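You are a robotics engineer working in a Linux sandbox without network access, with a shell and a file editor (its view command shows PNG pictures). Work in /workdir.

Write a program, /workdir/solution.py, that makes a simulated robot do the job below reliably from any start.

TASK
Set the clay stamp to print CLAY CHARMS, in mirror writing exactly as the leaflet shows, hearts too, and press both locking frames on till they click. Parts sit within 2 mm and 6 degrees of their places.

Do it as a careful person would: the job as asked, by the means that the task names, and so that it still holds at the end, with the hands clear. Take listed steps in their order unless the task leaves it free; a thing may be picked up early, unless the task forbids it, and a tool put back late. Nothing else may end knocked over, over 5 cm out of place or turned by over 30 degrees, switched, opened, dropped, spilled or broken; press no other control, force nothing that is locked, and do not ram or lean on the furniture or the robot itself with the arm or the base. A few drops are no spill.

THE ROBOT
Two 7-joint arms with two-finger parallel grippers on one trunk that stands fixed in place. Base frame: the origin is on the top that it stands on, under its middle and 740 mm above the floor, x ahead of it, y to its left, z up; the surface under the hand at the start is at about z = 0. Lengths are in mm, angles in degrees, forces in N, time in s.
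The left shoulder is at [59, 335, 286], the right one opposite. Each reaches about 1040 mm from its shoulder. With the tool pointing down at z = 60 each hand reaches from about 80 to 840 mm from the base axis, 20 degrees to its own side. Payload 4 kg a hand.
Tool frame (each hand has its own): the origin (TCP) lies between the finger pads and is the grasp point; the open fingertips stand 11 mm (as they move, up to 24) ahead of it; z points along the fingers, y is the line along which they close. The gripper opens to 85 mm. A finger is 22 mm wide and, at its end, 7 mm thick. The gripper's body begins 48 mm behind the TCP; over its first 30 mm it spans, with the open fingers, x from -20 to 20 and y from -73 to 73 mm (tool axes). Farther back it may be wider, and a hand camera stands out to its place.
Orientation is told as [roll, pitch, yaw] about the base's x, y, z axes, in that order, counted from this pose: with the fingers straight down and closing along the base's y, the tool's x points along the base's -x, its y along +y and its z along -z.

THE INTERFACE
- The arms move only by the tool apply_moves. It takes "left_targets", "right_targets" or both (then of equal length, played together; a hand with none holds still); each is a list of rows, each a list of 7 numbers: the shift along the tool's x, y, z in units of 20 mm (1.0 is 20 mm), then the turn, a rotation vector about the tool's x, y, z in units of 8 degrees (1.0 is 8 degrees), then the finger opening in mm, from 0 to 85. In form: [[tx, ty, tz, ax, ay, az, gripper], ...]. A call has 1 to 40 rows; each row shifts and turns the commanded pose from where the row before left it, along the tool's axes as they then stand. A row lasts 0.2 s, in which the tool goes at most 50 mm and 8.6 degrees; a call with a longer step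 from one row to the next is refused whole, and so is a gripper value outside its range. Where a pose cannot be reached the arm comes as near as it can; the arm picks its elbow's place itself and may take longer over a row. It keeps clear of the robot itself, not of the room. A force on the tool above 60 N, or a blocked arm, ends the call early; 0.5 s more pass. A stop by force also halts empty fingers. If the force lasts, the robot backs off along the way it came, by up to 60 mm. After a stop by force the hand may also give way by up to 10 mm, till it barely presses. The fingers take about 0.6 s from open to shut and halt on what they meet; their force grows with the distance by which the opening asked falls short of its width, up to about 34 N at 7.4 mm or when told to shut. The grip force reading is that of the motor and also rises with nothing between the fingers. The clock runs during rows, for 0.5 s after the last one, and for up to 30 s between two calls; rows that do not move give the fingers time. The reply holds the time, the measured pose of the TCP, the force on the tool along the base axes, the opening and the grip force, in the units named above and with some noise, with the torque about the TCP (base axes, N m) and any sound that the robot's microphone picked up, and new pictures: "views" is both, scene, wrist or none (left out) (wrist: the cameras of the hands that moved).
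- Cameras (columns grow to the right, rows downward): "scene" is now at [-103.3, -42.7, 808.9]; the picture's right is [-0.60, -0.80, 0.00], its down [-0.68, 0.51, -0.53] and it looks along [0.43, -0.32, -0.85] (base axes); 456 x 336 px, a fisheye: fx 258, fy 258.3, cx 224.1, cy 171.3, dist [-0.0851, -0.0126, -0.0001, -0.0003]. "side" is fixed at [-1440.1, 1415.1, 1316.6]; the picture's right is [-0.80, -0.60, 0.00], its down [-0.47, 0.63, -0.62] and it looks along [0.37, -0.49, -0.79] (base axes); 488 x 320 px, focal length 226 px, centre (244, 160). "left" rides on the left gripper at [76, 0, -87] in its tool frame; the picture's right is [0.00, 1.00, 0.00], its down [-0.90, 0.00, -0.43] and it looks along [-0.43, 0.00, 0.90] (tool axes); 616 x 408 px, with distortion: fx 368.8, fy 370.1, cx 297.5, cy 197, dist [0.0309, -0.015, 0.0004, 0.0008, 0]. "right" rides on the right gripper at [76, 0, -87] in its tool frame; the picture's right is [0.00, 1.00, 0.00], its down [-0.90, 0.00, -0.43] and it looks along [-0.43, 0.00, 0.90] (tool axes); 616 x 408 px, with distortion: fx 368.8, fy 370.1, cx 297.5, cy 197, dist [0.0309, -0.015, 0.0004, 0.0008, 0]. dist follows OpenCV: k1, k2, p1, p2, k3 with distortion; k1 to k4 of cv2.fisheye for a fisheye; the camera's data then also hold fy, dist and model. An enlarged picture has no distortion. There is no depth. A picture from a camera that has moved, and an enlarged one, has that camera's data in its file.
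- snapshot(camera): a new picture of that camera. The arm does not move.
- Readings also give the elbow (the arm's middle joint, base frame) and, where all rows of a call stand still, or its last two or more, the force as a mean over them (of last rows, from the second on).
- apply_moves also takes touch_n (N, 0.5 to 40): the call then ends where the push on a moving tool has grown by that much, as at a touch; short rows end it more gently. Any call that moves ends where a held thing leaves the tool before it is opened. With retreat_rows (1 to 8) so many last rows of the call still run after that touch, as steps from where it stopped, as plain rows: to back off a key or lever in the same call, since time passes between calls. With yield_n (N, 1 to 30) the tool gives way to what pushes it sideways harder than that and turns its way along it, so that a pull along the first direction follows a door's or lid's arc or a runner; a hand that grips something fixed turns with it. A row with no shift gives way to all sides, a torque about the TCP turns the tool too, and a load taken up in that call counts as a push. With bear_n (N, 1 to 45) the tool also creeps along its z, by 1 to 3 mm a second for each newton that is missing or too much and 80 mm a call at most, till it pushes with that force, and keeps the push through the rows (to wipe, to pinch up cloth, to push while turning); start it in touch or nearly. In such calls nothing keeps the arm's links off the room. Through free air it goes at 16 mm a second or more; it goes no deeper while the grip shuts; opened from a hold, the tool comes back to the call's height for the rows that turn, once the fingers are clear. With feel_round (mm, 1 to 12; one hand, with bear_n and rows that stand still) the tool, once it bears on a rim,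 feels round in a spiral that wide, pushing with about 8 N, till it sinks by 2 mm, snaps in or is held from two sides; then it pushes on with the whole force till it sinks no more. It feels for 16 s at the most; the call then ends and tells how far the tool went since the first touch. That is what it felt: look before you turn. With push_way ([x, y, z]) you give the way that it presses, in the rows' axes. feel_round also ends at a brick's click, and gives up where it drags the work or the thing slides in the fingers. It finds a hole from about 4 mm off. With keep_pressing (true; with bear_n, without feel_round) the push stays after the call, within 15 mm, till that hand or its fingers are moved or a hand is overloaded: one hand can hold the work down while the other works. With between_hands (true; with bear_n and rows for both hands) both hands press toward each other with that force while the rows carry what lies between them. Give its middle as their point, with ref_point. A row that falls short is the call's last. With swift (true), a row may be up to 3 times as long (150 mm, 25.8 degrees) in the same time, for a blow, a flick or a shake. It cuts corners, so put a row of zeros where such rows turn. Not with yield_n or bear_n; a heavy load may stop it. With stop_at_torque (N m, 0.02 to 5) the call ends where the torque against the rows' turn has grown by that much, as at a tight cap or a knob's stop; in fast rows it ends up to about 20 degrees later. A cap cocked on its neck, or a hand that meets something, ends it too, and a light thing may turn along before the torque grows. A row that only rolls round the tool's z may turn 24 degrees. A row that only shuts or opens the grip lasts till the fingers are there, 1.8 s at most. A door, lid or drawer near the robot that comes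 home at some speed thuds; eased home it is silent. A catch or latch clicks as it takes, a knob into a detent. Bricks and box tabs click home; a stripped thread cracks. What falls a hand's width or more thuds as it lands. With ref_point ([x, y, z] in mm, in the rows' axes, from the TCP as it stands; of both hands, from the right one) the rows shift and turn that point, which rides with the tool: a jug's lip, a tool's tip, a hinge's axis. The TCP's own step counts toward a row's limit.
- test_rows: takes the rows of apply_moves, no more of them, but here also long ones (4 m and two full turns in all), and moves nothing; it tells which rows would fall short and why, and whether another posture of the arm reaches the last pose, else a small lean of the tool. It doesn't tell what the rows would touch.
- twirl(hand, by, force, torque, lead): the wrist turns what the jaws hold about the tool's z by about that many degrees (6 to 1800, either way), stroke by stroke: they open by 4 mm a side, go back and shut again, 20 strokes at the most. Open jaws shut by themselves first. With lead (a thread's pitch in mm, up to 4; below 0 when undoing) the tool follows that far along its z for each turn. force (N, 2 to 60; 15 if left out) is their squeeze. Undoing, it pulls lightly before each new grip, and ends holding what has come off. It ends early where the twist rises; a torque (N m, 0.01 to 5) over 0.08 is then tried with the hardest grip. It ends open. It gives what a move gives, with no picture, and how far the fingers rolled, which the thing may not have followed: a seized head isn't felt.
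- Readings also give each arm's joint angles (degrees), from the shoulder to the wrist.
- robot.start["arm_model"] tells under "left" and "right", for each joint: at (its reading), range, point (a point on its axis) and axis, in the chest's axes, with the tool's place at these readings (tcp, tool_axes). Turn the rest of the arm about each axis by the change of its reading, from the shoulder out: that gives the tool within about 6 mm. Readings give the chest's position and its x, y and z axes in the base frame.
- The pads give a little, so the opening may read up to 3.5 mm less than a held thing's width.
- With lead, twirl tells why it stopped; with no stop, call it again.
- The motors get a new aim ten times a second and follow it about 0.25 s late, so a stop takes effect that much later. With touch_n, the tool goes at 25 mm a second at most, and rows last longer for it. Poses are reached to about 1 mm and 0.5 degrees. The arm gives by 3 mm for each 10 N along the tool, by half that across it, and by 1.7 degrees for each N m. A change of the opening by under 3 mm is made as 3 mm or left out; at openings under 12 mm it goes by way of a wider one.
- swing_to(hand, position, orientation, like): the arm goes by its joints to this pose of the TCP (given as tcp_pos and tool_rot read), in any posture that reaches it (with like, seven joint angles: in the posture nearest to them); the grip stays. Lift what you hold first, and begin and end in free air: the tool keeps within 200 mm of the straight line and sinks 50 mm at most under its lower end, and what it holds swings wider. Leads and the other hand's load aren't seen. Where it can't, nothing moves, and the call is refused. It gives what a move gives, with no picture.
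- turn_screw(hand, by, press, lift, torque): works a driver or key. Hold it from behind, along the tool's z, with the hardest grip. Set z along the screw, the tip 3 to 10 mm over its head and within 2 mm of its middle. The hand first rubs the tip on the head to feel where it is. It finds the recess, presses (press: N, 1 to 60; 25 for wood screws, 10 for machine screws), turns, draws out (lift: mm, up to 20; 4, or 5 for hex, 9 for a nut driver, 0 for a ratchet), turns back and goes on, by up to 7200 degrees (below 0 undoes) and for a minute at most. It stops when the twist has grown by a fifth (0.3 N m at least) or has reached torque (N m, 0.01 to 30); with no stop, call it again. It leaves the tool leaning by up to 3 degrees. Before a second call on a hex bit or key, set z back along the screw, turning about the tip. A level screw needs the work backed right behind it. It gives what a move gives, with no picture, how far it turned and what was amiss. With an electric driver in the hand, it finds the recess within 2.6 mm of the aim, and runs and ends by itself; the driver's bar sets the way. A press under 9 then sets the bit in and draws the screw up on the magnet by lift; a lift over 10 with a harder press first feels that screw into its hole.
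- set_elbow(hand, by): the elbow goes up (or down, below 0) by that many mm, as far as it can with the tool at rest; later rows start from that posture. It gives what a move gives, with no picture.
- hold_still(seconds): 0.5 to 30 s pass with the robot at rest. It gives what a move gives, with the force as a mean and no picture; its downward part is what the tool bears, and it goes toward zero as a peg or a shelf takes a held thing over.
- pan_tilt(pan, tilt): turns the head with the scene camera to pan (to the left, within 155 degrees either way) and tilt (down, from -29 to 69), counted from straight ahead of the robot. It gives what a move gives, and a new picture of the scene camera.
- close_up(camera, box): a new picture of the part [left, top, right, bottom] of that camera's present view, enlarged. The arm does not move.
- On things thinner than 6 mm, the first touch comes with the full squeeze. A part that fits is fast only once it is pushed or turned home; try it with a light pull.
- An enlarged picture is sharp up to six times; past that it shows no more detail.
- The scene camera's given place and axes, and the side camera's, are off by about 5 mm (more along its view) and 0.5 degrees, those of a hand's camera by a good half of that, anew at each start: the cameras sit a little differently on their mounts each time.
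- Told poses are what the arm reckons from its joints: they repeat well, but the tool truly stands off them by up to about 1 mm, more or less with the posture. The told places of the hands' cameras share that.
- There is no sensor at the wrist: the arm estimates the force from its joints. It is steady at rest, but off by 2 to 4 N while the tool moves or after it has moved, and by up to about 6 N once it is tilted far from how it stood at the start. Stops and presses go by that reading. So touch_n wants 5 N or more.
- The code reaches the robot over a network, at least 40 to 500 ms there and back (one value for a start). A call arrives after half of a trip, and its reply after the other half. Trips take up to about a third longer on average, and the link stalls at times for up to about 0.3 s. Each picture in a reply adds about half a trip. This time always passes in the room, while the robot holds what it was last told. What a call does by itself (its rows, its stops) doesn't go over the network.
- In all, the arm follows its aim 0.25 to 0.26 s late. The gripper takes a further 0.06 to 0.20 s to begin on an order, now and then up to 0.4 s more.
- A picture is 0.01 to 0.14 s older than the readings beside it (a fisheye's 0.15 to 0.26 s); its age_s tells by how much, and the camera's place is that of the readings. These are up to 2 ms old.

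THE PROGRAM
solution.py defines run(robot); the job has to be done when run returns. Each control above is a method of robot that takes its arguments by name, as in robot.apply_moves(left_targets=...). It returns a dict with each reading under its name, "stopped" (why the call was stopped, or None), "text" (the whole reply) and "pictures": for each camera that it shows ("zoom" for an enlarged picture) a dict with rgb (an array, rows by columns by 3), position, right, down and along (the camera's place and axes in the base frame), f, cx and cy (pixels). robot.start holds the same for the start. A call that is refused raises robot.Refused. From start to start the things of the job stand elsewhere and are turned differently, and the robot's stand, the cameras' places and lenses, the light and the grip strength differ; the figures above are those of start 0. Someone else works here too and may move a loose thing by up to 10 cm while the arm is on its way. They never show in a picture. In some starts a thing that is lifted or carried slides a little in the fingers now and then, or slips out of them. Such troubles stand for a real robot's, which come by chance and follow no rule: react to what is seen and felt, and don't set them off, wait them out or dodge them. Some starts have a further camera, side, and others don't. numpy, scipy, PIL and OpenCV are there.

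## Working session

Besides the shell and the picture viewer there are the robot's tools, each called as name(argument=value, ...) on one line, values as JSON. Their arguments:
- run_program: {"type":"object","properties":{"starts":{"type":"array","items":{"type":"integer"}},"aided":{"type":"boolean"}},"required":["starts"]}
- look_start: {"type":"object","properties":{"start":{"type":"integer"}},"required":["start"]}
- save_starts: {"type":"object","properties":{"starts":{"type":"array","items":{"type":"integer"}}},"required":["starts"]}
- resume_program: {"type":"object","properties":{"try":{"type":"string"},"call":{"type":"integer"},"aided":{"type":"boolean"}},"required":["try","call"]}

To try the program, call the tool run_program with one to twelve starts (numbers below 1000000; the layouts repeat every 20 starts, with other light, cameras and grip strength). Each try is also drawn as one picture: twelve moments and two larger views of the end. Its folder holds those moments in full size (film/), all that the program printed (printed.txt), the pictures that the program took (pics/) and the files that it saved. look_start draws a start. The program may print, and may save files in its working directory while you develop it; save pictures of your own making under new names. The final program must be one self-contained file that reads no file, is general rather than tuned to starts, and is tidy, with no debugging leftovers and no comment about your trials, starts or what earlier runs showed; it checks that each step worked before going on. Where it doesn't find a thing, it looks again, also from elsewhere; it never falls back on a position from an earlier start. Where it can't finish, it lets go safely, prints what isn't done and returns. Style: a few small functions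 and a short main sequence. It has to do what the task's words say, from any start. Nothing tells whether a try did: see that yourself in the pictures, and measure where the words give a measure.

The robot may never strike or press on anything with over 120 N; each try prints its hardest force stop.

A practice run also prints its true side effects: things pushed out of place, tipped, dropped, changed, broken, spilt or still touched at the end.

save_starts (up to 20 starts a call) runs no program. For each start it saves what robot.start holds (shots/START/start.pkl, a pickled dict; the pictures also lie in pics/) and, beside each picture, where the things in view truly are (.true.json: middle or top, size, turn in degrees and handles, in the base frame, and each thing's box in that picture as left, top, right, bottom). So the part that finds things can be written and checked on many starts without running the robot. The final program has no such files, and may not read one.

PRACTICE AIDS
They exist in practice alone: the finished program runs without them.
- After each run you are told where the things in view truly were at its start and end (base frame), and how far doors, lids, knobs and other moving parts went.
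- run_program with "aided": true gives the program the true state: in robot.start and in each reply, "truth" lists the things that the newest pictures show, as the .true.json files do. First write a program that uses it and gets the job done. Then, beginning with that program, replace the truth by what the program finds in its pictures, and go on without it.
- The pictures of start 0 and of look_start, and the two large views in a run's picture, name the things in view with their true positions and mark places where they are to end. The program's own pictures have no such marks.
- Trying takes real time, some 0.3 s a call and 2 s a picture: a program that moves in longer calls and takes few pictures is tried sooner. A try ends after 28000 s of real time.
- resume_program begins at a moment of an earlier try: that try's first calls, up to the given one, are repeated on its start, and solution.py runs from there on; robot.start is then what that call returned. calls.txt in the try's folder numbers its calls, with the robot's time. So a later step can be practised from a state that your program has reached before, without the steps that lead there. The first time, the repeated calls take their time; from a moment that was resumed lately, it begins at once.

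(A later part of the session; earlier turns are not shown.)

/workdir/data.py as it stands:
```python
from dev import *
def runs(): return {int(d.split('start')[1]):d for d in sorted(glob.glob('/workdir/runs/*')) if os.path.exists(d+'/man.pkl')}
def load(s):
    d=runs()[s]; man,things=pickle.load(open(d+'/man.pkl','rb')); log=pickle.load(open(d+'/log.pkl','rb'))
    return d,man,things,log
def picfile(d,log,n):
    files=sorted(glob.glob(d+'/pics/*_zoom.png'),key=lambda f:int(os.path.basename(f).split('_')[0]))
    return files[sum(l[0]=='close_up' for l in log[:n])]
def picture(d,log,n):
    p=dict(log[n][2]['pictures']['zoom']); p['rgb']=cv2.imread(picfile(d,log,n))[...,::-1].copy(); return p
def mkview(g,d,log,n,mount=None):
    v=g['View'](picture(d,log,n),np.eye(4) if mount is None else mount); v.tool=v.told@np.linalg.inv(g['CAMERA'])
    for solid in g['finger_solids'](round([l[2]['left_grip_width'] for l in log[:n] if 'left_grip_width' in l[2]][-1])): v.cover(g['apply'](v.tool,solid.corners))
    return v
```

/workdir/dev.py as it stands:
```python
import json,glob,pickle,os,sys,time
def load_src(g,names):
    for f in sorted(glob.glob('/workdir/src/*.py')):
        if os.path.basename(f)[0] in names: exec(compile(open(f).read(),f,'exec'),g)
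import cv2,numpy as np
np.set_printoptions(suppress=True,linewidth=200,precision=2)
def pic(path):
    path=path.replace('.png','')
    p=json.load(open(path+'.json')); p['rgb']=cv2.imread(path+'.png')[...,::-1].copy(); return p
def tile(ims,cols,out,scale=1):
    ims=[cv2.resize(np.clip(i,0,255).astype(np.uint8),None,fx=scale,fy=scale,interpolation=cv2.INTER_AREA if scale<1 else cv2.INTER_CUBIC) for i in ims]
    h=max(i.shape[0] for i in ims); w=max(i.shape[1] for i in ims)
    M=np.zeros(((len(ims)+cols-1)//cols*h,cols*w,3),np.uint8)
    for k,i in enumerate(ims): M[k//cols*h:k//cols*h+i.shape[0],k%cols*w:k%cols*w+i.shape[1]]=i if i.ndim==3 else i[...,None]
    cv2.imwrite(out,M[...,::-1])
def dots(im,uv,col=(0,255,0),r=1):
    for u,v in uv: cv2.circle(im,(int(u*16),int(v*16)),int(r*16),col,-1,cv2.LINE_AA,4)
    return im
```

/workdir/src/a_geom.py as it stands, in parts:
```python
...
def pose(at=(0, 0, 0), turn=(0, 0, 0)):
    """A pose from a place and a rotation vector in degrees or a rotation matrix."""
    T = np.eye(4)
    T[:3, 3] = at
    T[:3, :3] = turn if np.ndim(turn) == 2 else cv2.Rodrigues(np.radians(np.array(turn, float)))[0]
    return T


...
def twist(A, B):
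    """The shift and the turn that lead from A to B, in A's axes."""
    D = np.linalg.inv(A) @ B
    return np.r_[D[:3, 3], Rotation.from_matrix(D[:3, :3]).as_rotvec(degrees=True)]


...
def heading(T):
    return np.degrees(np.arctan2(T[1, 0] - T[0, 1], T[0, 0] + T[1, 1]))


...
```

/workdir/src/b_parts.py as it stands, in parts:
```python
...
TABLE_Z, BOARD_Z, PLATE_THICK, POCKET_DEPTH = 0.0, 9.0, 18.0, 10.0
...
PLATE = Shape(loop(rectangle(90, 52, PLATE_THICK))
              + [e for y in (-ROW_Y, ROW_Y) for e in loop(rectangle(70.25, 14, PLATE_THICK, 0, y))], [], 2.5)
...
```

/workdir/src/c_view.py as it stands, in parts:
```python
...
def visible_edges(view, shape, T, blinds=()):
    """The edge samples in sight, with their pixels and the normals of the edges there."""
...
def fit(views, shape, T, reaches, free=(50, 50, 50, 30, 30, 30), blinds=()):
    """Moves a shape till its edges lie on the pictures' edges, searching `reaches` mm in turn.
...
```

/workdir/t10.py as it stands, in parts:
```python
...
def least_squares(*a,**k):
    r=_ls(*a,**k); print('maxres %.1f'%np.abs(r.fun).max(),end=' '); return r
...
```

```bash
cd /workdir && cat > t11.py <<'E'
from data import *
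load_src(globals(),'abcdefghi')
ims=[]
for s in sorted(runs()):
    d,man,things,log=load(s); pl=[t for t in things if t['size'][0]==180][0]; P=pose((*pl['centre'][:2],9),(0,0,pl['yaw']))
    seen=[];qs=[]
    for m in [m for m in man if m[1]=='calib']:
        view=mkview(globals(),d,log,m[0])
        T, _ = fit([view], PLATE, P, (8, 6, 4, 3, 2), (50, 50, 3, 0.3, 0.3, 3))
        T, q = fit([view], PLATE, T, (1.5, 1, 1, 0.7, 0.7)); qs.append(q)
        seen.append((view.told, np.linalg.inv(view.pose) @ T))
        if s==1: ims.append(dots(np.clip(view.rgb*1.4,0,255).astype(np.uint8).copy(),visible_edges(view,PLATE,T)[1],r=1))
    def misses(x):
        plate, mount = pose((*x[6:8], BOARD_Z), (0, 0, x[8])), pose(x[:3], x[3:6])
        return np.concatenate([twist(plate, told @ mount @ T) / (0.3, 0.3, 0.3, 0.15, 0.15, 0.15) for told, T in seen]+ [x[:6] / (3, 3, 3, 0.4, 0.4, 0.4)])
    r=least_squares(misses, np.r_[np.zeros(6), P[:2, 3], heading(P)])
    print(s,np.round(qs,2),r.x[:6],r.x[6:8]-P[:2,3],r.fun[:18].round(0).astype(int))
tile(ims,3,'m1.png')
E
python t11.py
```

```text
0 [0.74 0.74 0.78] [-3.06 -1.33 -2.22  0.17 -0.19 -0.02] [0.24 0.63] [ 1  0  0 -2  1  0  0  1  0 -1  2  0  0 -1  0 -3  0  0]
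1 [0.64 0.63 0.77] [ 2.47  2.01 -3.31 -0.35 -0.64 -0.41] [-0.1  -0.12] [ 1  0  0 -7  1  0 -1  1  0 -1 -2  1  0 -1  0 -6  1  0]
2 [0.74 0.78 0.79] [ 0.32  0.02 -1.38 -0.19 -0.24 -0.14] [ 0.21 -0.1 ] [ 1  0  0 -3  2  0 -1  1  0 -1  0  0  0 -1  1 -3  1  0]
5 [0.61 0.55 0.68] [ 0.93 -2.07 -2.63 -0.3  -0.58 -0.34] [0.18 0.58] [ 0  0  0 -5  3  0  0  1  0 -3  3  1  0  0  0 -9  0  0]
7 [0.77 0.82 0.81] [ 2.08 -2.   -4.4   0.12 -0.15 -0.13] [-0.11  0.72] [ 0  0  0 -3  1  0  0  0  0 -1  0  0  0  0  0 -3  0  0]
9 [0.74 0.75 0.76] [ 0.55 -1.27 -0.1   0.11 -0.27 -0.14] [-0.81  0.06] [ 0  0  0 -2  0  0  0  0  0 -1  0  0  0  0  0 -2  0  0]
13 [0.73 0.75 0.82] [ 2.51 -2.64 -3.25  0.07 -0.73 -0.42] [-0.23 -0.57] [ 1  0  1 -5  1  0 -1  1 -1 -1 -1  0  0 -1  0 -5  0  0]
14 [0.7  0.7  0.84] [-0.34  0.52 -2.59  0.05 -0.25 -0.13] [1.2  0.26] [ 0  0  0  4 -2  0  0  0 -1  2 -1  0  0  0  1  6  0  0]
15 [0.79 0.78 0.85] [ 0.1  -0.27  3.21 -0.25 -0.07 -0.06] [0.15 0.33] [ 0  0 -1 -2  2  0 -1  0  0 -1  1  0  0  0  0 -3  1  0]
17 [0.76 0.81 0.78] [ 0.28 -0.73 -0.2  -0.18 -0.36 -0.18] [ 0.28 -0.06] [ 0  0  1 -3  1  0  0  0  0  0 -1  0  0  0  0 -3  1  0]
18 [0.57 0.54 0.65] [ 2.09  2.78 -0.97  0.12 -0.38 -0.26] [0.06 0.06] [-1  0  0  4 -3  0  1 -1  0  4 -2  1  0  1 -1  7  1  0]
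19 [0.6  0.66 0.73] [ 2.82  1.89 -1.94  0.01 -0.41 -0.26] [-0.87  0.12] [ 0  0  0 -3  1  0 -1  0 -1 -2  0  1  0  0  1 -3  0  0]
```

View /workdir/m1.png

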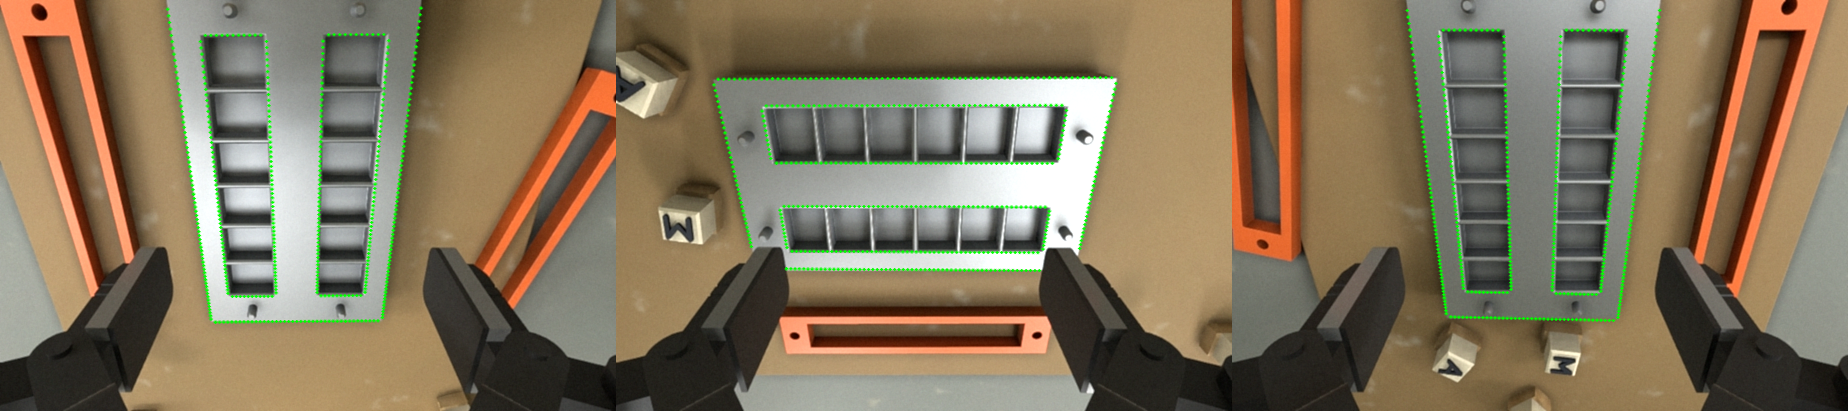

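```bash
cd /workdir && wc -l src/*.py && cat src/a_geom.py src/b_parts.py src/c_view.py
```

```text
  109 src/a_geom.py
   51 src/b_parts.py
  112 src/c_view.py
  227 src/d_hand.py
  108 src/e_find.py
  110 src/f_stamp.py
   98 src/g_plan.py
  153 src/h_bench.py
  171 src/i_work.py
   28 src/z_main.py
 1167 total
import collections
import functools
import itertools

import cv2
import numpy as np
from scipy.optimize import least_squares
from scipy.spatial import ConvexHull
from scipy.spatial.transform import Rotation


# ---------------------------------------------------------------- poses (4 x 4, mm and degrees)

def pose(at=(0, 0, 0), turn=(0, 0, 0)):
    """A pose from a place and a rotation vector in degrees or a rotation matrix."""
    T = np.eye(4)
    T[:3, 3] = at
    T[:3, :3] = turn if np.ndim(turn) == 2 else cv2.Rodrigues(np.radians(np.array(turn, float)))[0]
    return T


def apply(T, points):
    return np.asarray(points, float) @ T[:3, :3].T + T[:3, 3]


def twist(A, B):
    """The shift and the turn that lead from A to B, in A's axes."""
    D = np.linalg.inv(A) @ B
    return np.r_[D[:3, 3], Rotation.from_matrix(D[:3, :3]).as_rotvec(degrees=True)]


def gap(A, B):
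    return np.linalg.norm(A[:3, 3] - B[:3, 3])


def angle(A, B):
    return np.degrees(np.arccos(np.clip(((A[:3, :3] * B[:3, :3]).sum() - 1) / 2, -1, 1)))


def raised(T, dz):
    return pose((0, 0, dz)) @ T


def heading(T):
    return np.degrees(np.arctan2(T[1, 0] - T[0, 1], T[0, 0] + T[1, 1]))


def tilt(T):
    return np.degrees(np.arccos(np.clip(T[2, 2], -1, 1)))


def level(T, z):
    return pose((T[0, 3], T[1, 3], z), (0, 0, heading(T)))


def rectangle(hx, hy, z, x=0, y=0):
    return [(x + a * hx, y + b * hy, z) for a, b in ((-1, -1), (1, -1), (1, 1), (-1, 1))]


class Solid:
    """A convex body: its corners, its face planes and its edges with the faces beside them."""

    def __init__(self, *rings):
        self.corners = np.array(list(itertools.chain(*rings)), float)
        self.planes = np.unique(ConvexHull(self.corners).equations.round(6), axis=0)
        on = np.abs(self.corners @ self.planes[:, :3].T + self.planes[:, 3]) < 1e-3
        self.edges = [(self.corners[i], self.corners[j])
                      for i, j in itertools.combinations(range(len(on)), 2) if (on[i] & on[j]).sum() == 2]

    def distance(self, points):
        """How far the points lie outside (a lower bound), negative inside."""
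        return (points @ self.planes[:, :3].T + self.planes[:, 3]).max(-1)

    def skin(self, spacing):
        """Points on the edges and under the faces, about that far apart."""
        low, high = self.corners.min(0), self.corners.max(0)
        grid = np.stack(np.meshgrid(*(np.arange(a, b, spacing) for a, b in zip(low, high))), -1).reshape(-1, 3)
        lines = [np.linspace(a, b, int(np.linalg.norm(b - a) / spacing) + 2) for a, b in self.edges]
        return np.concatenate([grid[np.abs(self.distance(grid) + spacing / 2) <= spacing / 2], *lines])

    def hides(self, points, eye, margin=-0.03):
        """Which of the points the body, grown by the margin, hides from the eye."""
        start = points @ self.planes[:, :3].T + self.planes[:, 3] - margin
        slope = (eye - points) @ self.planes[:, :3].T
        cross = -start / np.where(np.abs(slope) < 1e-9, 1e-9, slope)
        enter = np.where(slope < 0, cross, 0).max(1)
        leave = np.where(slope >= 0, cross, 1).min(1)
        return np.maximum(enter, 0) < np.minimum(leave, 1)


def box(hx, hy, z0, z1, x=0, y=0):
    return Solid(rectangle(hx, hy, z0, x, y), rectangle(hx, hy, z1, x, y))


def loop(points):
    return list(zip(points, points[1:] + points[:1]))


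class Shape:
    """What a part looks like: sample points on its edges, and the solids that hide them."""

    def __init__(self, edges, solids, spacing):
        self.solids, points, ways = solids, [], []
        for a, b in np.array(edges, float):
            length = np.linalg.norm(b - a)
            n = int(length / spacing + 0.3)
            points += [a + (b - a) * (i + 1) / (n + 1) for i in range(n)]
            ways += [(b - a) / length] * n
        self.points, self.ways = np.array(points), np.array(ways)


# ---------------------------------------------------------------- the parts, each with its origin under its middle

TABLE_Z, BOARD_Z, PLATE_THICK, POCKET_DEPTH = 0.0, 9.0, 18.0, 10.0
PITCH, ROW_Y, PIN_X = 23.5, 26.0, 79.25

# The leaflet's view from above, upper row first, from left to right; "*" is a heart.
LAYOUT = ("*YALC*", "SMRAHC")
SLOTS = list(itertools.product(range(2), range(6)))
SYMMETRIC = "HS"

FOOT = Solid(rectangle(8.8, 11.3, 0), rectangle(10, 12.5, 1.2), rectangle(10, 12.5, 10))
BODY = Solid(rectangle(10, 9.5, 10), rectangle(10, 9.5, 24.8), rectangle(8.8, 8.3, 26))
STAMP = Shape(FOOT.edges + BODY.edges, [FOOT, BODY], 2.0)
HEAD = box(10, 9.5, 10, 28)
STAMP_CORNERS = np.concatenate([FOOT.corners, BODY.corners])
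STAMP_MIDDLE = np.array([0, 0, 14.0])

PLATE_BULK = box(90, 52, 0, PLATE_THICK)
PLATE = Shape(loop(rectangle(90, 52, PLATE_THICK))
              + [e for y in (-ROW_Y, ROW_Y) for e in loop(rectangle(70.25, 14, PLATE_THICK, 0, y))], [], 2.5)
PLATE_ENDS = Shape([((s * x, y - h, PLATE_THICK), (s * x, y + h, PLATE_THICK))
                    for s in (-1, 1) for x, y, h in ((90, 0, 52), (70.25, ROW_Y, 14), (70.25, -ROW_Y, 14))], [], 2.5)
PINS = [box(3, 3, PLATE_THICK, PLATE_THICK + 8, x, y) for x in (-PIN_X, PIN_X) for y in (-ROW_Y, ROW_Y)]

FRAME_BULK = box(87.25, 16, 0, 10)
FRAME = Shape(FRAME_BULK.edges + box(70.25, 10.4, 0, 10).edges,
              [b for s in (-1, 1) for b in (box(87.25, 2.8, 0, 10, 0, 13.2 * s), box(8.5, 16, 0, 10, 78.75 * s))], 2.5)

BOARD_BULK = box(400, 150, 0, BOARD_Z)
BOARD = Shape(loop(rectangle(400, 150, BOARD_Z)), [], 10)

# The mirrored letters as strokes of 2.5 mm, and the heart's outline.
STROKES = {
    "A": [[(-5.4, -5.9), (0, 5.9), (5.4, -5.9)], [(-3.5, -1.8), (3.5, -1.8)]],
    "C": [[(-4.6, 4.3), (-1.5, 5.8), (1.6, 5.6), (4.2, 3.4), (5.1, 0), (4.2, -3.4), (1.6, -5.6), (-1.5, -5.8),
           (-4.6, -4.3)]],
    "E": [[(-4.3, 5.9), (4.3, 5.9), (4.3, -5.9), (-4.3, -5.9)], [(4.3, 0), (-2.5, 0)]],
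    "H": [[(-4.6, -5.9), (-4.6, 5.9)], [(4.6, -5.9), (4.6, 5.9)], [(-4.6, 0), (4.6, 0)]],
    "L": [[(3.9, 5.9), (3.9, -5.9), (-4.6, -5.9)]],
    "M": [[(-5.4, -5.9), (-5.4, 5.9), (0, -1.7), (5.4, 5.9), (5.4, -5.9)]],
    "R": [[(4.3, -5.9), (4.3, 5.9), (-1.3, 5.9), (-3.7, 4.8), (-4.5, 2.7), (-3.6, 0.8), (-1.2, -0.3), (4.3, -0.3)],
          [(-0.3, -0.3), (-4.9, -5.9)]],
    "S": [[(-4.2, 4.3), (-1.6, 5.7), (1.3, 5.8), (3.8, 4.4), (4.5, 2.6), (2.8, 0.6), (-2.8, -0.6), (-4.5, -2.6),
           (-3.8, -4.4), (-1.3, -5.8), (1.6, -5.7), (4.2, -4.3)]],
    "T": [[(-5.4, 5.9), (5.4, 5.9)], [(0, 5.9), (0, -5.9)]],
    "Y": [[(-5.4, 5.9), (0, 0), (5.4, 5.9)], [(0, 0), (0, -5.9)]],
    "*": [[(0, 3.4), (1.5, 5.5), (3.3, 6), (5.3, 5.3), (6.6, 3), (6.3, 1), (4.8, -1.2), (1.2, -4.5), (0, -6.4),
           (-1.2, -4.5), (-4.8, -1.2), (-6.3, 1), (-6.6, 3), (-5.3, 5.3), (-3.3, 6), (-1.5, 5.5)]],
}


# ---------------------------------------------------------------- pictures and edge fitting

class View:
    """An undistorted picture with its camera; `clear` marks the pixels that the fingers leave free."""

    def __init__(self, picture, mount):
        self.rgb = np.asarray(picture["rgb"], np.float32)
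        self.log = np.log(cv2.GaussianBlur(self.rgb, (0, 0), 0.7) + 12)
        axes = np.column_stack([picture[k] for k in ("right", "down", "along")])
        self.told = pose(picture["position"], Rotation.from_matrix(axes).as_matrix())
        self.f, self.centre = picture["f"], np.array([picture["cx"], picture["cy"]]) - 0.5
        self.clear = np.pad(np.ones(np.subtract(self.rgb.shape[:2], 8), np.uint8), 4)
        self.mount(mount)

    def mount(self, mount):
        self.pose = self.told @ mount
        self.eye = self.pose[:3, 3]

    def project(self, points):
        c = (points - self.eye) @ self.pose[:3, :3]
        return c[..., :2] / np.maximum(c[..., 2:], 1) * self.f + self.centre

    def locate(self, pixels, z):
        """Where the pixels' rays meet the height z."""
        xy = (np.asarray(pixels, float) - self.centre) / self.f
        rays = np.concatenate([xy, np.ones_like(xy[..., :1])], -1) @ self.pose[:3, :3].T
        return self.eye + rays * (z - self.eye[2]) / np.minimum(rays[..., 2:], -1e-3)

    def scale(self, point):
        """Pixels to the millimetre at a point."""
        return self.f / max((point - self.eye) @ self.pose[:3, 2], 20)

    def cover(self, points):
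        """Marks the outline of the points as hidden."""
        outline = cv2.convexHull(np.clip(self.project(points), -9000, 9000).round().astype(np.int32))
        cv2.fillConvexPoly(self.clear, outline, 0)
        cv2.polylines(self.clear, [outline], True, 0, int(self.f / 45))

    def shows(self, points, blinds=()):
        """Which points are in sight; `blinds` are (pose, solid) pairs that may stand in the way."""
        seen = sample(self.clear, self.project(points)) > 0
        for T, solid in blinds:
            back = np.linalg.inv(T)
            seen &= ~solid.hides(apply(back, points), apply(back, self.eye), 0.7)
        return seen


def sample(image, uv):
    """The image at pixel positions of any array shape."""
    flat = np.asarray(uv, np.float32).reshape(-1, 2)
    flat = np.pad(flat, ((0, -len(flat) % 1024), (0, 0))).reshape(-1, 1024, 2)
    out = cv2.remap(image, flat, None, cv2.INTER_LINEAR, borderMode=cv2.BORDER_REPLICATE)
    return out.reshape(-1, *image.shape[2:])[:uv[..., 0].size].reshape(*uv.shape[:-1], *image.shape[2:])


def visible_edges(view, shape, T, blinds=()):
    """The edge samples in sight, with their pixels and the normals of the edges there."""
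    eye = apply(np.linalg.inv(T), view.eye)
    seen = view.shows(apply(T, shape.points), blinds)
    for solid in shape.solids:
        seen &= ~solid.hides(shape.points, eye)
    points = shape.points[seen]
    uv = view.project(apply(T, points))
    along = view.project(apply(T, points + shape.ways[seen] * 0.5)) - uv
    along /= np.maximum(np.linalg.norm(along, axis=1, keepdims=True), 1e-6)
    return points, uv, along[:, ::-1] * (1, -1)


def edge_offsets(view, uv, normal, reach, spread):
    """For each sample, how far along its normal the likeliest colour step lies, and how clear it is."""
    steps = np.arange(-int(reach) - 2, int(reach) + 3)
    across = uv[:, None] + normal[:, None] * steps[:, None]
    along = normal[:, ::-1] * (1, -1)
    profile = sum(sample(view.log, across + along[:, None] * s * spread) for s in (-1, -0.5, 0, 0.5, 1)) / 5
    slope = np.linalg.norm(profile[:, 2:] - profile[:, :-2], axis=2) / 2
    before, here, after = slope[:, :-2], slope[:, 1:-1], slope[:, 2:]
    clear = np.where((here >= before) & (here > after), here ** 2 / (here ** 2 + 0.03 ** 2), 0)
    offset = steps[2:-2] + 0.5 * (after - before) / np.maximum(2 * here - before - after, 1e-6)
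    best = (clear * here ** 0.25 * np.exp(-2 * (offset / reach) ** 2)).argmax(1)[:, None]
    return np.take_along_axis(offset, best, 1)[:, 0], np.take_along_axis(clear, best, 1)[:, 0]


def fit(views, shape, T, reaches, free=(50, 50, 50, 30, 30, 30), blinds=()):
    """Moves a shape till its edges lie on the pictures' edges, searching `reaches` mm in turn.

    `free` is how far each of its six freedoms is expected to go. Returns the pose and the
    share of the visible edge samples that found an edge.
    """
    prior, stiff = T, np.diag(1 / np.square(free))
    for reach in reaches:
        rows, misses, weights, widths = [], [], [], []
        for view in views:
            points, uv, normal = visible_edges(view, shape, T, blinds)
            if len(points) < 12:
                continue
            scale = view.scale(apply(T, points.mean(0)))
            width = max(reach * scale, 2.0)
            offset, clear = edge_offsets(view, uv, normal, width, min(0.6 * scale, 4))
            moved = [view.project(apply(T @ pose(d[:3], d[3:]), points)) for d in np.eye(6) * 0.01]
            rows.append(np.stack([((m - uv) * normal).sum(1) * 100 for m in moved], 1))
            misses.append(offset), weights.append(clear), widths.append(np.full(len(uv), width))
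        if not rows:
            return T, 0.0
        J, miss, clear, width = map(np.concatenate, (rows, misses, weights, widths))
        step, off = np.zeros(6), twist(prior, T)
        for soft in (0.7, 0.45, 0.3, 0.25):
            w = clear / (1 + ((miss - J @ step) / (soft * width)) ** 2) ** 2 / width ** 2
            step = np.linalg.solve(J.T @ (J * w[:, None]) + stiff, J.T @ (w * miss) - stiff @ off)
        T = T @ pose(step[:3], step[3:])
    return T, float(np.mean(clear * (np.abs(miss - J @ step) < 0.4 * width)))
```

```bash
cd /workdir && cat src/d_hand.py src/e_find.py
```

```text
# ---------------------------------------------------------------- the working (left) hand

DOWN = pose(turn=(0, 180, 0))
CAMERA = pose((76, 0, -87), (0, -25.5, 0)) @ pose(turn=(0, 0, 90))
SHOULDER, UPPER_ARM, FOREARM, WRIST = np.array([59.0, 335.0, 286.0]), 421.0, 314.5, 309.5
NEAREST, FARTHEST = 268.0, 724.0
CLEAR_Z = 58.0


class Trouble(Exception):
    """A step did not go as planned."""


def tip(opening):
    """How far the fingertips stand ahead of the TCP."""
    return 11.4 + 54.3 * (np.sqrt(1 - ((opening / 2 - 5) / 57.15) ** 2) - 0.755)


@functools.lru_cache(None)
def finger_solids(opening):
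    z, y, solids = tip(opening), opening / 2, []
    for s in (-1, 1):
        solids += [box(11, 3.5, z - 38, z, 0, s * (y + 3.5)),
                   Solid(rectangle(7, 2, z - 11, 0, s * (y + 8)), rectangle(8, 6, z - 18, 0, s * (y + 10)),
                         rectangle(8, 9, z - 40, 0, s * (y + 11))),
                   Solid(rectangle(19, 7, z - 41, 0, s * (y + 8)), rectangle(20, 12, -68, 0, s * 15)),
                   Solid(rectangle(8, 7, z - 40, 0, s * (y + 27)), rectangle(8, 12, z - 80, 0, s * (y * 0.4 + 46)))]
    return solids


HAND_BODY = [box(20, 73, -80, -48), box(40, 60, -150, -78), box(47, 47, -350, -150),
             Solid(rectangle(26, 26, -72, 76), rectangle(45, 26, -130, 60))]


@functools.lru_cache(None)
def hand_points(opening):
    return np.concatenate([s.skin(5) for s in finger_solids(opening)] + [s.skin(14) for s in HAND_BODY])


def backed(T, mm=45):
    return T @ pose((0, 0, -mm))


def leaflet_height(xy, corner):
    """A generous bound on the height of the leaflet, which leans away from its near corner."""
    return np.where(xy[..., 0] > corner[0] - 10, np.clip(1.5 * (corner[1] + 14 - xy[..., 1]), 0, 290), 0)


def posture(T):
    """The arm's joint angles for a tool pose, with the elbow up."""
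    wrist = apply(T, (0, 0, -WRIST)) - SHOULDER
    d = np.clip(np.linalg.norm(wrist), 120, UPPER_ARM + FOREARM - 1)
    azimuth, rise = np.arctan2(wrist[1], wrist[0]), np.arctan2(wrist[2], np.hypot(*wrist[:2]))
    q2 = np.pi / 2 - rise - np.arccos((UPPER_ARM ** 2 + d ** 2 - FOREARM ** 2) / (2 * UPPER_ARM * d))
    q4 = np.arccos((d ** 2 - UPPER_ARM ** 2 - FOREARM ** 2) / (2 * UPPER_ARM * FOREARM))
    forearm = pose(turn=(0, 0, np.degrees(azimuth))) @ pose(turn=(0, np.degrees(q2 + q4), 0))
    R = forearm[:3, :3].T @ T[:3, :3]
    q5, q6, q7 = np.arctan2(R[1, 2], R[0, 2]), np.arccos(np.clip(R[2, 2], -1, 1)), np.arctan2(-R[2, 1], R[2, 0])
    return np.degrees([-azimuth, q2, 0, q4, q5, q6, q7])


def reachable(T):
    """Whether the arm holds this pose with room in every joint."""
    if not NEAREST <= np.linalg.norm(apply(T, (0, 0, -WRIST)) - SHOULDER) <= FARTHEST:
        return False
    q = posture(T)
    return abs(q[4]) < 110 and 16 < q[5] < 108 and abs(q[6]) < 160


def pulled_in(T):
    """The pose, shifted level with the table till the wrist is within the arm's range."""
    wrist = apply(T, (0, 0, -WRIST)) - SHOULDER
    radius = np.hypot(*wrist[:2])
    low, high = (np.sqrt(max(r ** 2 - wrist[2] ** 2, 1)) for r in (NEAREST, FARTHEST))
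    return pose((*(wrist[:2] * (np.clip(radius, low, high) / radius - 1)), 0)) @ T


def off_mast(T):
    """The pose, shifted away from the head's mast till the hand can spin freely."""
    return pose((*(T[:2, 3] * max(0, 140 / np.hypot(*T[:2, 3]) - 1)), 0)) @ T


def lean_and_spin(T):
    """A tool's orientation as a spin about the vertical, followed by a lean."""
    R = T @ DOWN
    spin = heading(R)
    return twist(np.eye(4), R @ pose(turn=(0, 0, -spin)))[3:], spin


def tool_pose(at, spin, lean=(0, 0, 0)):
    return pose(at, lean) @ pose(turn=(0, 0, spin)) @ DOWN


def line(start, goal, step=40.0):
    """Poses along the straight way, each a row apart."""
    d = twist(start, goal)
    n = int(max(1, np.ceil(np.linalg.norm(d[:3]) / step), np.ceil(np.linalg.norm(d[3:]) / 8)))
    return [start @ pose(d[:3] * i / n, d[3:] * i / n) for i in range(1, n + 1)]


def told_pose(reply, side):
    turn = Rotation.from_euler("xyz", reply[side + "_tool_rot"], degrees=True).as_matrix()
    return pose(reply[side + "_tcp_pos"], turn) @ DOWN


def told_angles(T):
    return Rotation.from_matrix((T @ DOWN)[:3, :3]).as_euler("xyz", degrees=True).tolist()


Load = collections.namedtuple("Load", "shape grasp width origin")


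class Hand:
    """Moves the left hand, keeps its readings and takes its pictures."""

    def __init__(self, robot):
        self.robot, self.mount, self.opening, self.load = robot, np.eye(4), 85, None
        self.clear_z, self.leaflet = CLEAR_Z, (np.inf, 0)
        self.read(robot.start)
        self.aim, self.trust = self.tool, 1

    def read(self, reply):
        self.reply, self.tool, self.width = reply, told_pose(reply, "left"), reply["left_grip_width"]

    def follow(self, path, still=0, **options):
        """Plays the poses as rows. Returns whether the last one was reached."""
        path = list(path)
        path += [path[-1] if path else self.aim] * still
        for first in range(0, len(path), 40):
            rows = []
            for T in path[first:first + 40]:
                rows.append([*(twist(self.aim, T) / (20, 20, 20, 8, 8, 8)).tolist(), float(self.opening)])
                self.aim = T
            self.read(self.robot.apply_moves(left_targets=rows, views="none", **options))
            if self.reply["stopped"] or "short by" in self.reply["text"]:
                self.aim, self.trust = self.tool, 1
                return False
        return True

    def glide(self, path):
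        """Moves through free air, where the readings also tell what the arm is really aiming at."""
        if not self.follow(path, still=1):
            raise Trouble(self.reply["stopped"] or "a pose was out of reach")
        self.trust = min(self.trust + 1, 8)
        drift = twist(self.aim, self.tool)
        drift /= self.trust if np.abs(drift).max() < 2 else 1.3
        self.aim = self.aim @ pose(drift[:3], drift[3:])

    def feel(self, goal, force, step=4):
        """Goes straight to the goal, slowly, and stops at a touch. Returns whether it got there."""
        return self.follow(line(self.aim, goal, step), touch_n=force)

    def grip(self, opening):
        """Sets the fingers and waits till they are there."""
        self.opening = opening
        self.follow([], still=2)

    def lifted(self, T):
        """The pose, raised till the hand and its load pass over everything on the table."""
        points = apply(T, hand_points(max(self.opening, 20)))
        if self.load:
            points = np.concatenate([points, apply(T @ np.linalg.inv(self.load.grasp), self.load.shape.points)])
        floor = np.maximum(self.clear_z, leaflet_height(points, self.leaflet) + 10)
        return raised(T, max(0, (floor - points[:, 2]).max()))

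    def rise(self):
        self.glide(line(self.aim, pulled_in(self.lifted(self.aim)), 20))

    def route(self, goal):
        """Up, across and down to the goal, spinning the way that the last joint allows."""
        start, end = pulled_in(self.lifted(self.aim)), pulled_in(self.lifted(goal))
        (lean0, spin0), (lean1, spin1) = lean_and_spin(start), lean_and_spin(end)
        q0, q1 = posture(start), posture(end)
        q0[6] += 360 * round((self.reply["left_joint angles"][6] - q0[6]) / 360)
        spin1 += 360 * round((spin0 + q0[6] - q1[6] + q0[0] - q1[0] - spin1) / 360)
        turn = np.hypot(spin1 - spin0, np.linalg.norm(lean1 - lean0))
        path = line(self.aim, start, 20)
        if turn > 10 or gap(start, end) > 70:
            for t in np.linspace(0, 1, int(max(gap(start, end) / 42, turn / 7.8)) + 2):
                at = start[:3, 3] * (1 - t) + end[:3, 3] * t
                T = tool_pose(at, spin0 * (1 - t) + spin1 * t, lean0 * (1 - t) + lean1 * t)
                path += line(path[-1], pulled_in(self.lifted(off_mast(T))), 48)
        return path + line(path[-1], end, 25) + line(end, goal, 20)

    def travel(self, goal, opening=None):
        self.opening = self.opening if opening is None else opening
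        self.glide(self.route(goal))

    def hover(self, goal, opening=None):
        """Travels as near to the goal as the arm's range and the things below allow."""
        self.travel(pulled_in(self.lifted(goal)), opening)

    def look(self, at=None, half=None):
        """A picture from the hand: all of its view, or `half` mm around a point."""
        left, top, right, bottom = 0, 0, 616, 408
        if at is not None:
            own = self.robot.start["pictures"]["left"]
            c = apply(np.linalg.inv(self.tool @ CAMERA @ self.mount), at)
            depth = max(c[2], 50)
            h = np.clip(half * own["f"] / depth, 35, 204)
            u = np.clip(own["cx"] + own["f"] * c[0] / depth, 1.5 * h, right - 1.5 * h)
            v = np.clip(own["cy"] + own["f"] * c[1] / depth, h, bottom - h)
            left, top, right, bottom = (int(round(x)) for x in (u - 1.5 * h, v - h, u + 1.5 * h, v + h))
        picture = self.robot.close_up(camera="left", box=[left, top, right, bottom])["pictures"]["zoom"]
        view = View(picture, self.mount)
        view.tool = view.told @ np.linalg.inv(CAMERA)
        for solid in finger_solids(round(self.width)):
            view.cover(apply(view.tool, solid.corners))
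        return view


def park_right_arm(robot):
    """Raises the right hand high above the work, turning the elbow no farther outward."""
    reply, here = robot.start, told_pose(robot.start, "right")
    if here[1, 3] < -240:
        path = [here] + line(here, pose((0, -220 - here[1, 3], 30)) @ here, 25)
        rows = [[*(twist(a, b) / (20, 20, 20, 8, 8, 8)).tolist(), 85.0] for a, b in zip(path, path[1:])]
        reply = robot.apply_moves(right_targets=rows, views="none")
    model = robot.start["arm_model"]["right"]
    joints = [0.0, 8.0, -12.0, 35.0, 0.0, 50.0, reply["right_joint angles"][6]]
    T = pose(robot.start["chest position"], np.array(robot.start["chest axes"]).T)
    for angle, at, point, axis in zip(joints, model["at"], model["point"], model["axis"]):
        T = T @ pose(point, np.multiply(axis, angle - at)) @ pose(np.negative(point))
    T = T @ pose(model["tcp"], np.array(model["tool_axes"]).T)
    robot.swing_to(hand="right", position=T[:3, 3].tolist(), orientation=told_angles(T), like=joints)


# ---------------------------------------------------------------- finding things in pictures

AREA_LOW, AREA_HIGH = np.array([0, -390]), np.array([1080, 400])
CELLS = np.mgrid[AREA_LOW[0]:AREA_HIGH[0]:2, AREA_LOW[1]:AREA_HIGH[1]:2].transpose(1, 2, 0).astype(float)

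# Warmth (log of red over blue) beside that of the grey table.
CREAM, TAN = 0.16, 0.5


def warmth(log):
    return log[..., 0] - log[..., 2]


def ramp(x, zero, one):
    return np.clip((x - zero) / (one - zero), 0, 1).astype(np.float32)


def top_view(views, z):
    """The plane at height z in log colours, each cell from the steepest view of it; nan where unseen."""
    points = np.dstack([CELLS, np.full(CELLS.shape[:2], z)])
    out, nearest = np.full(points.shape, np.nan, np.float32), np.full(points.shape[:2], np.inf)
    for view in views:
        distance = np.linalg.norm(CELLS - view.eye[:2], axis=2)
        better = view.shows(points) & (distance < nearest)
        out[better], nearest[better] = sample(view.log, view.project(points[better])), distance[better]
    return out


def best_place(likeness, rings, turns):
    """The place and turn at which nested rectangles (half sizes and weight) match a map best."""
    n = int(np.hypot(*rings[0][:2]) / 2) + 1
    grid, best = np.mgrid[-n:n + 1, -n:n + 1].transpose(1, 2, 0) * 2.0, []
    for turn in turns:
        x, y = np.abs(grid @ pose(turn=(0, 0, turn))[:2, :2]).transpose(2, 0, 1)
        kernel = np.zeros(x.shape, np.float32)
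        for hx, hy, weight in rings:
            kernel[(x <= hx) & (y <= hy)] = weight
        kernel /= np.where(kernel > 0, kernel[kernel > 0].sum(), -kernel[kernel < 0].sum())
        score = cv2.filter2D(np.nan_to_num(likeness), -1, kernel, borderType=cv2.BORDER_CONSTANT)
        best.append((score.max(), turn, *CELLS.reshape(-1, 2)[score.argmax()]))
    score, turn, x, y = max(best)
    return pose((x, y, 0), (0, 0, turn)), score


def covered(xy, T, hx, hy):
    """Which places lie under a rectangle."""
    return (np.abs((xy - T[:2, 3]) @ level(T, 0)[:2, :2]) < (hx, hy)).all(-1)


def boardlike(top, grey):
    return ramp(np.abs(warmth(top) - grey - TAN), 0.3, 0.12)


def find_board(views, grey):
    T, score = best_place(boardlike(top_view(views, BOARD_Z), grey), [(416, 166, -1), (400, 150, 1), (380, 130, 0)],
                          np.arange(-20, 21, 2))
    if score < 0.3:
        raise Trouble("the board is not in sight")
    return level(fit(views, BOARD, T, (10, 6, 4, 3), (30, 30, 0.1, 0.01, 0.01, 5))[0], TABLE_Z)


def find_leaflet(views, grey):
    """The corner of the leaflet's easel that is nearest to the work; the easel lies beyond and right of it."""
    top = top_view(views, TABLE_Z)
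    white = (top[..., 1] > np.nanmedian(top[..., 1]) + 0.18) & (np.abs(warmth(top) - grey - 0.06) < 0.06)
    white = cv2.morphologyEx((white & (CELLS[..., 1] < -150)).astype(np.uint8), cv2.MORPH_OPEN, np.ones((3, 3)))
    _, labels, stats, _ = cv2.connectedComponentsWithStats(white)
    paper = CELLS[white.astype(bool) & (np.maximum(*stats[:, 2:4].T) > 40)[labels]]
    return np.array([paper[:, 0].min(), paper[:, 1].max()]) if len(paper) else (np.inf, 0)


def find_plate(views, grey, turn):
    top = top_view(views, BOARD_Z + PLATE_THICK)
    T, score = best_place(1 - boardlike(top, grey), [(102, 64, -1), (90, 52, 1)], turn + np.arange(-90, 90, 4))
    if score < 0.4:
        raise Trouble("the plate is not in sight")
    return level(fit(views, PLATE, raised(T, BOARD_Z), (6, 4, 3, 2), (10, 10, 0.1, 0.01, 0.01, 5))[0], BOARD_Z)


def find_frames(views, grey, taken):
    top, frames = top_view(views, BOARD_Z + 8), []
    orange = ramp(warmth(top) - grey, 0.62, 0.8) * ramp(top[..., 0] - top[..., 1], 0.3, 0.45)
    orange[taken] = 0
    for _ in range(2):
        T, score = best_place(orange, [(97, 25, -1), (87, 16, 1), (68, 8, -1)], np.arange(-90, 90, 3))
        orange[covered(CELLS, T, 93, 21)] = 0
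        if score > 0.25:
            tries = [fit(views, FRAME, raised(T, z), (5, 4, 3, 2, 2), (10, 10, 1, 1, 3, 4)) for z in (9, 33)]
            frames.append(max(tries, key=lambda t: t[1])[0])
    return frames


def stamp_spots(views, grey, taken):
    """Places where something cream of about a stamp's size lies."""
    top = top_view(views, 28)
    bright = ramp(top[..., 1] - np.nanmedian(top[..., 1][boardlike(top, grey) > 0.5]), 0.15, 0.4)
    cream = np.nan_to_num(bright * ramp(np.abs(warmth(top) - grey - CREAM - 0.02), 0.15, 0.08))
    cream[taken] = 0
    spots = []
    for _ in range(30):
        score = cv2.GaussianBlur(cream, (0, 0), 3)
        if score.max() < 0.17:
            break
        spots.append(np.r_[CELLS.reshape(-1, 2)[score.argmax()], 28])
        cream[np.linalg.norm(CELLS - spots[-1][:2], axis=2) < 16] = 0
    return spots
```

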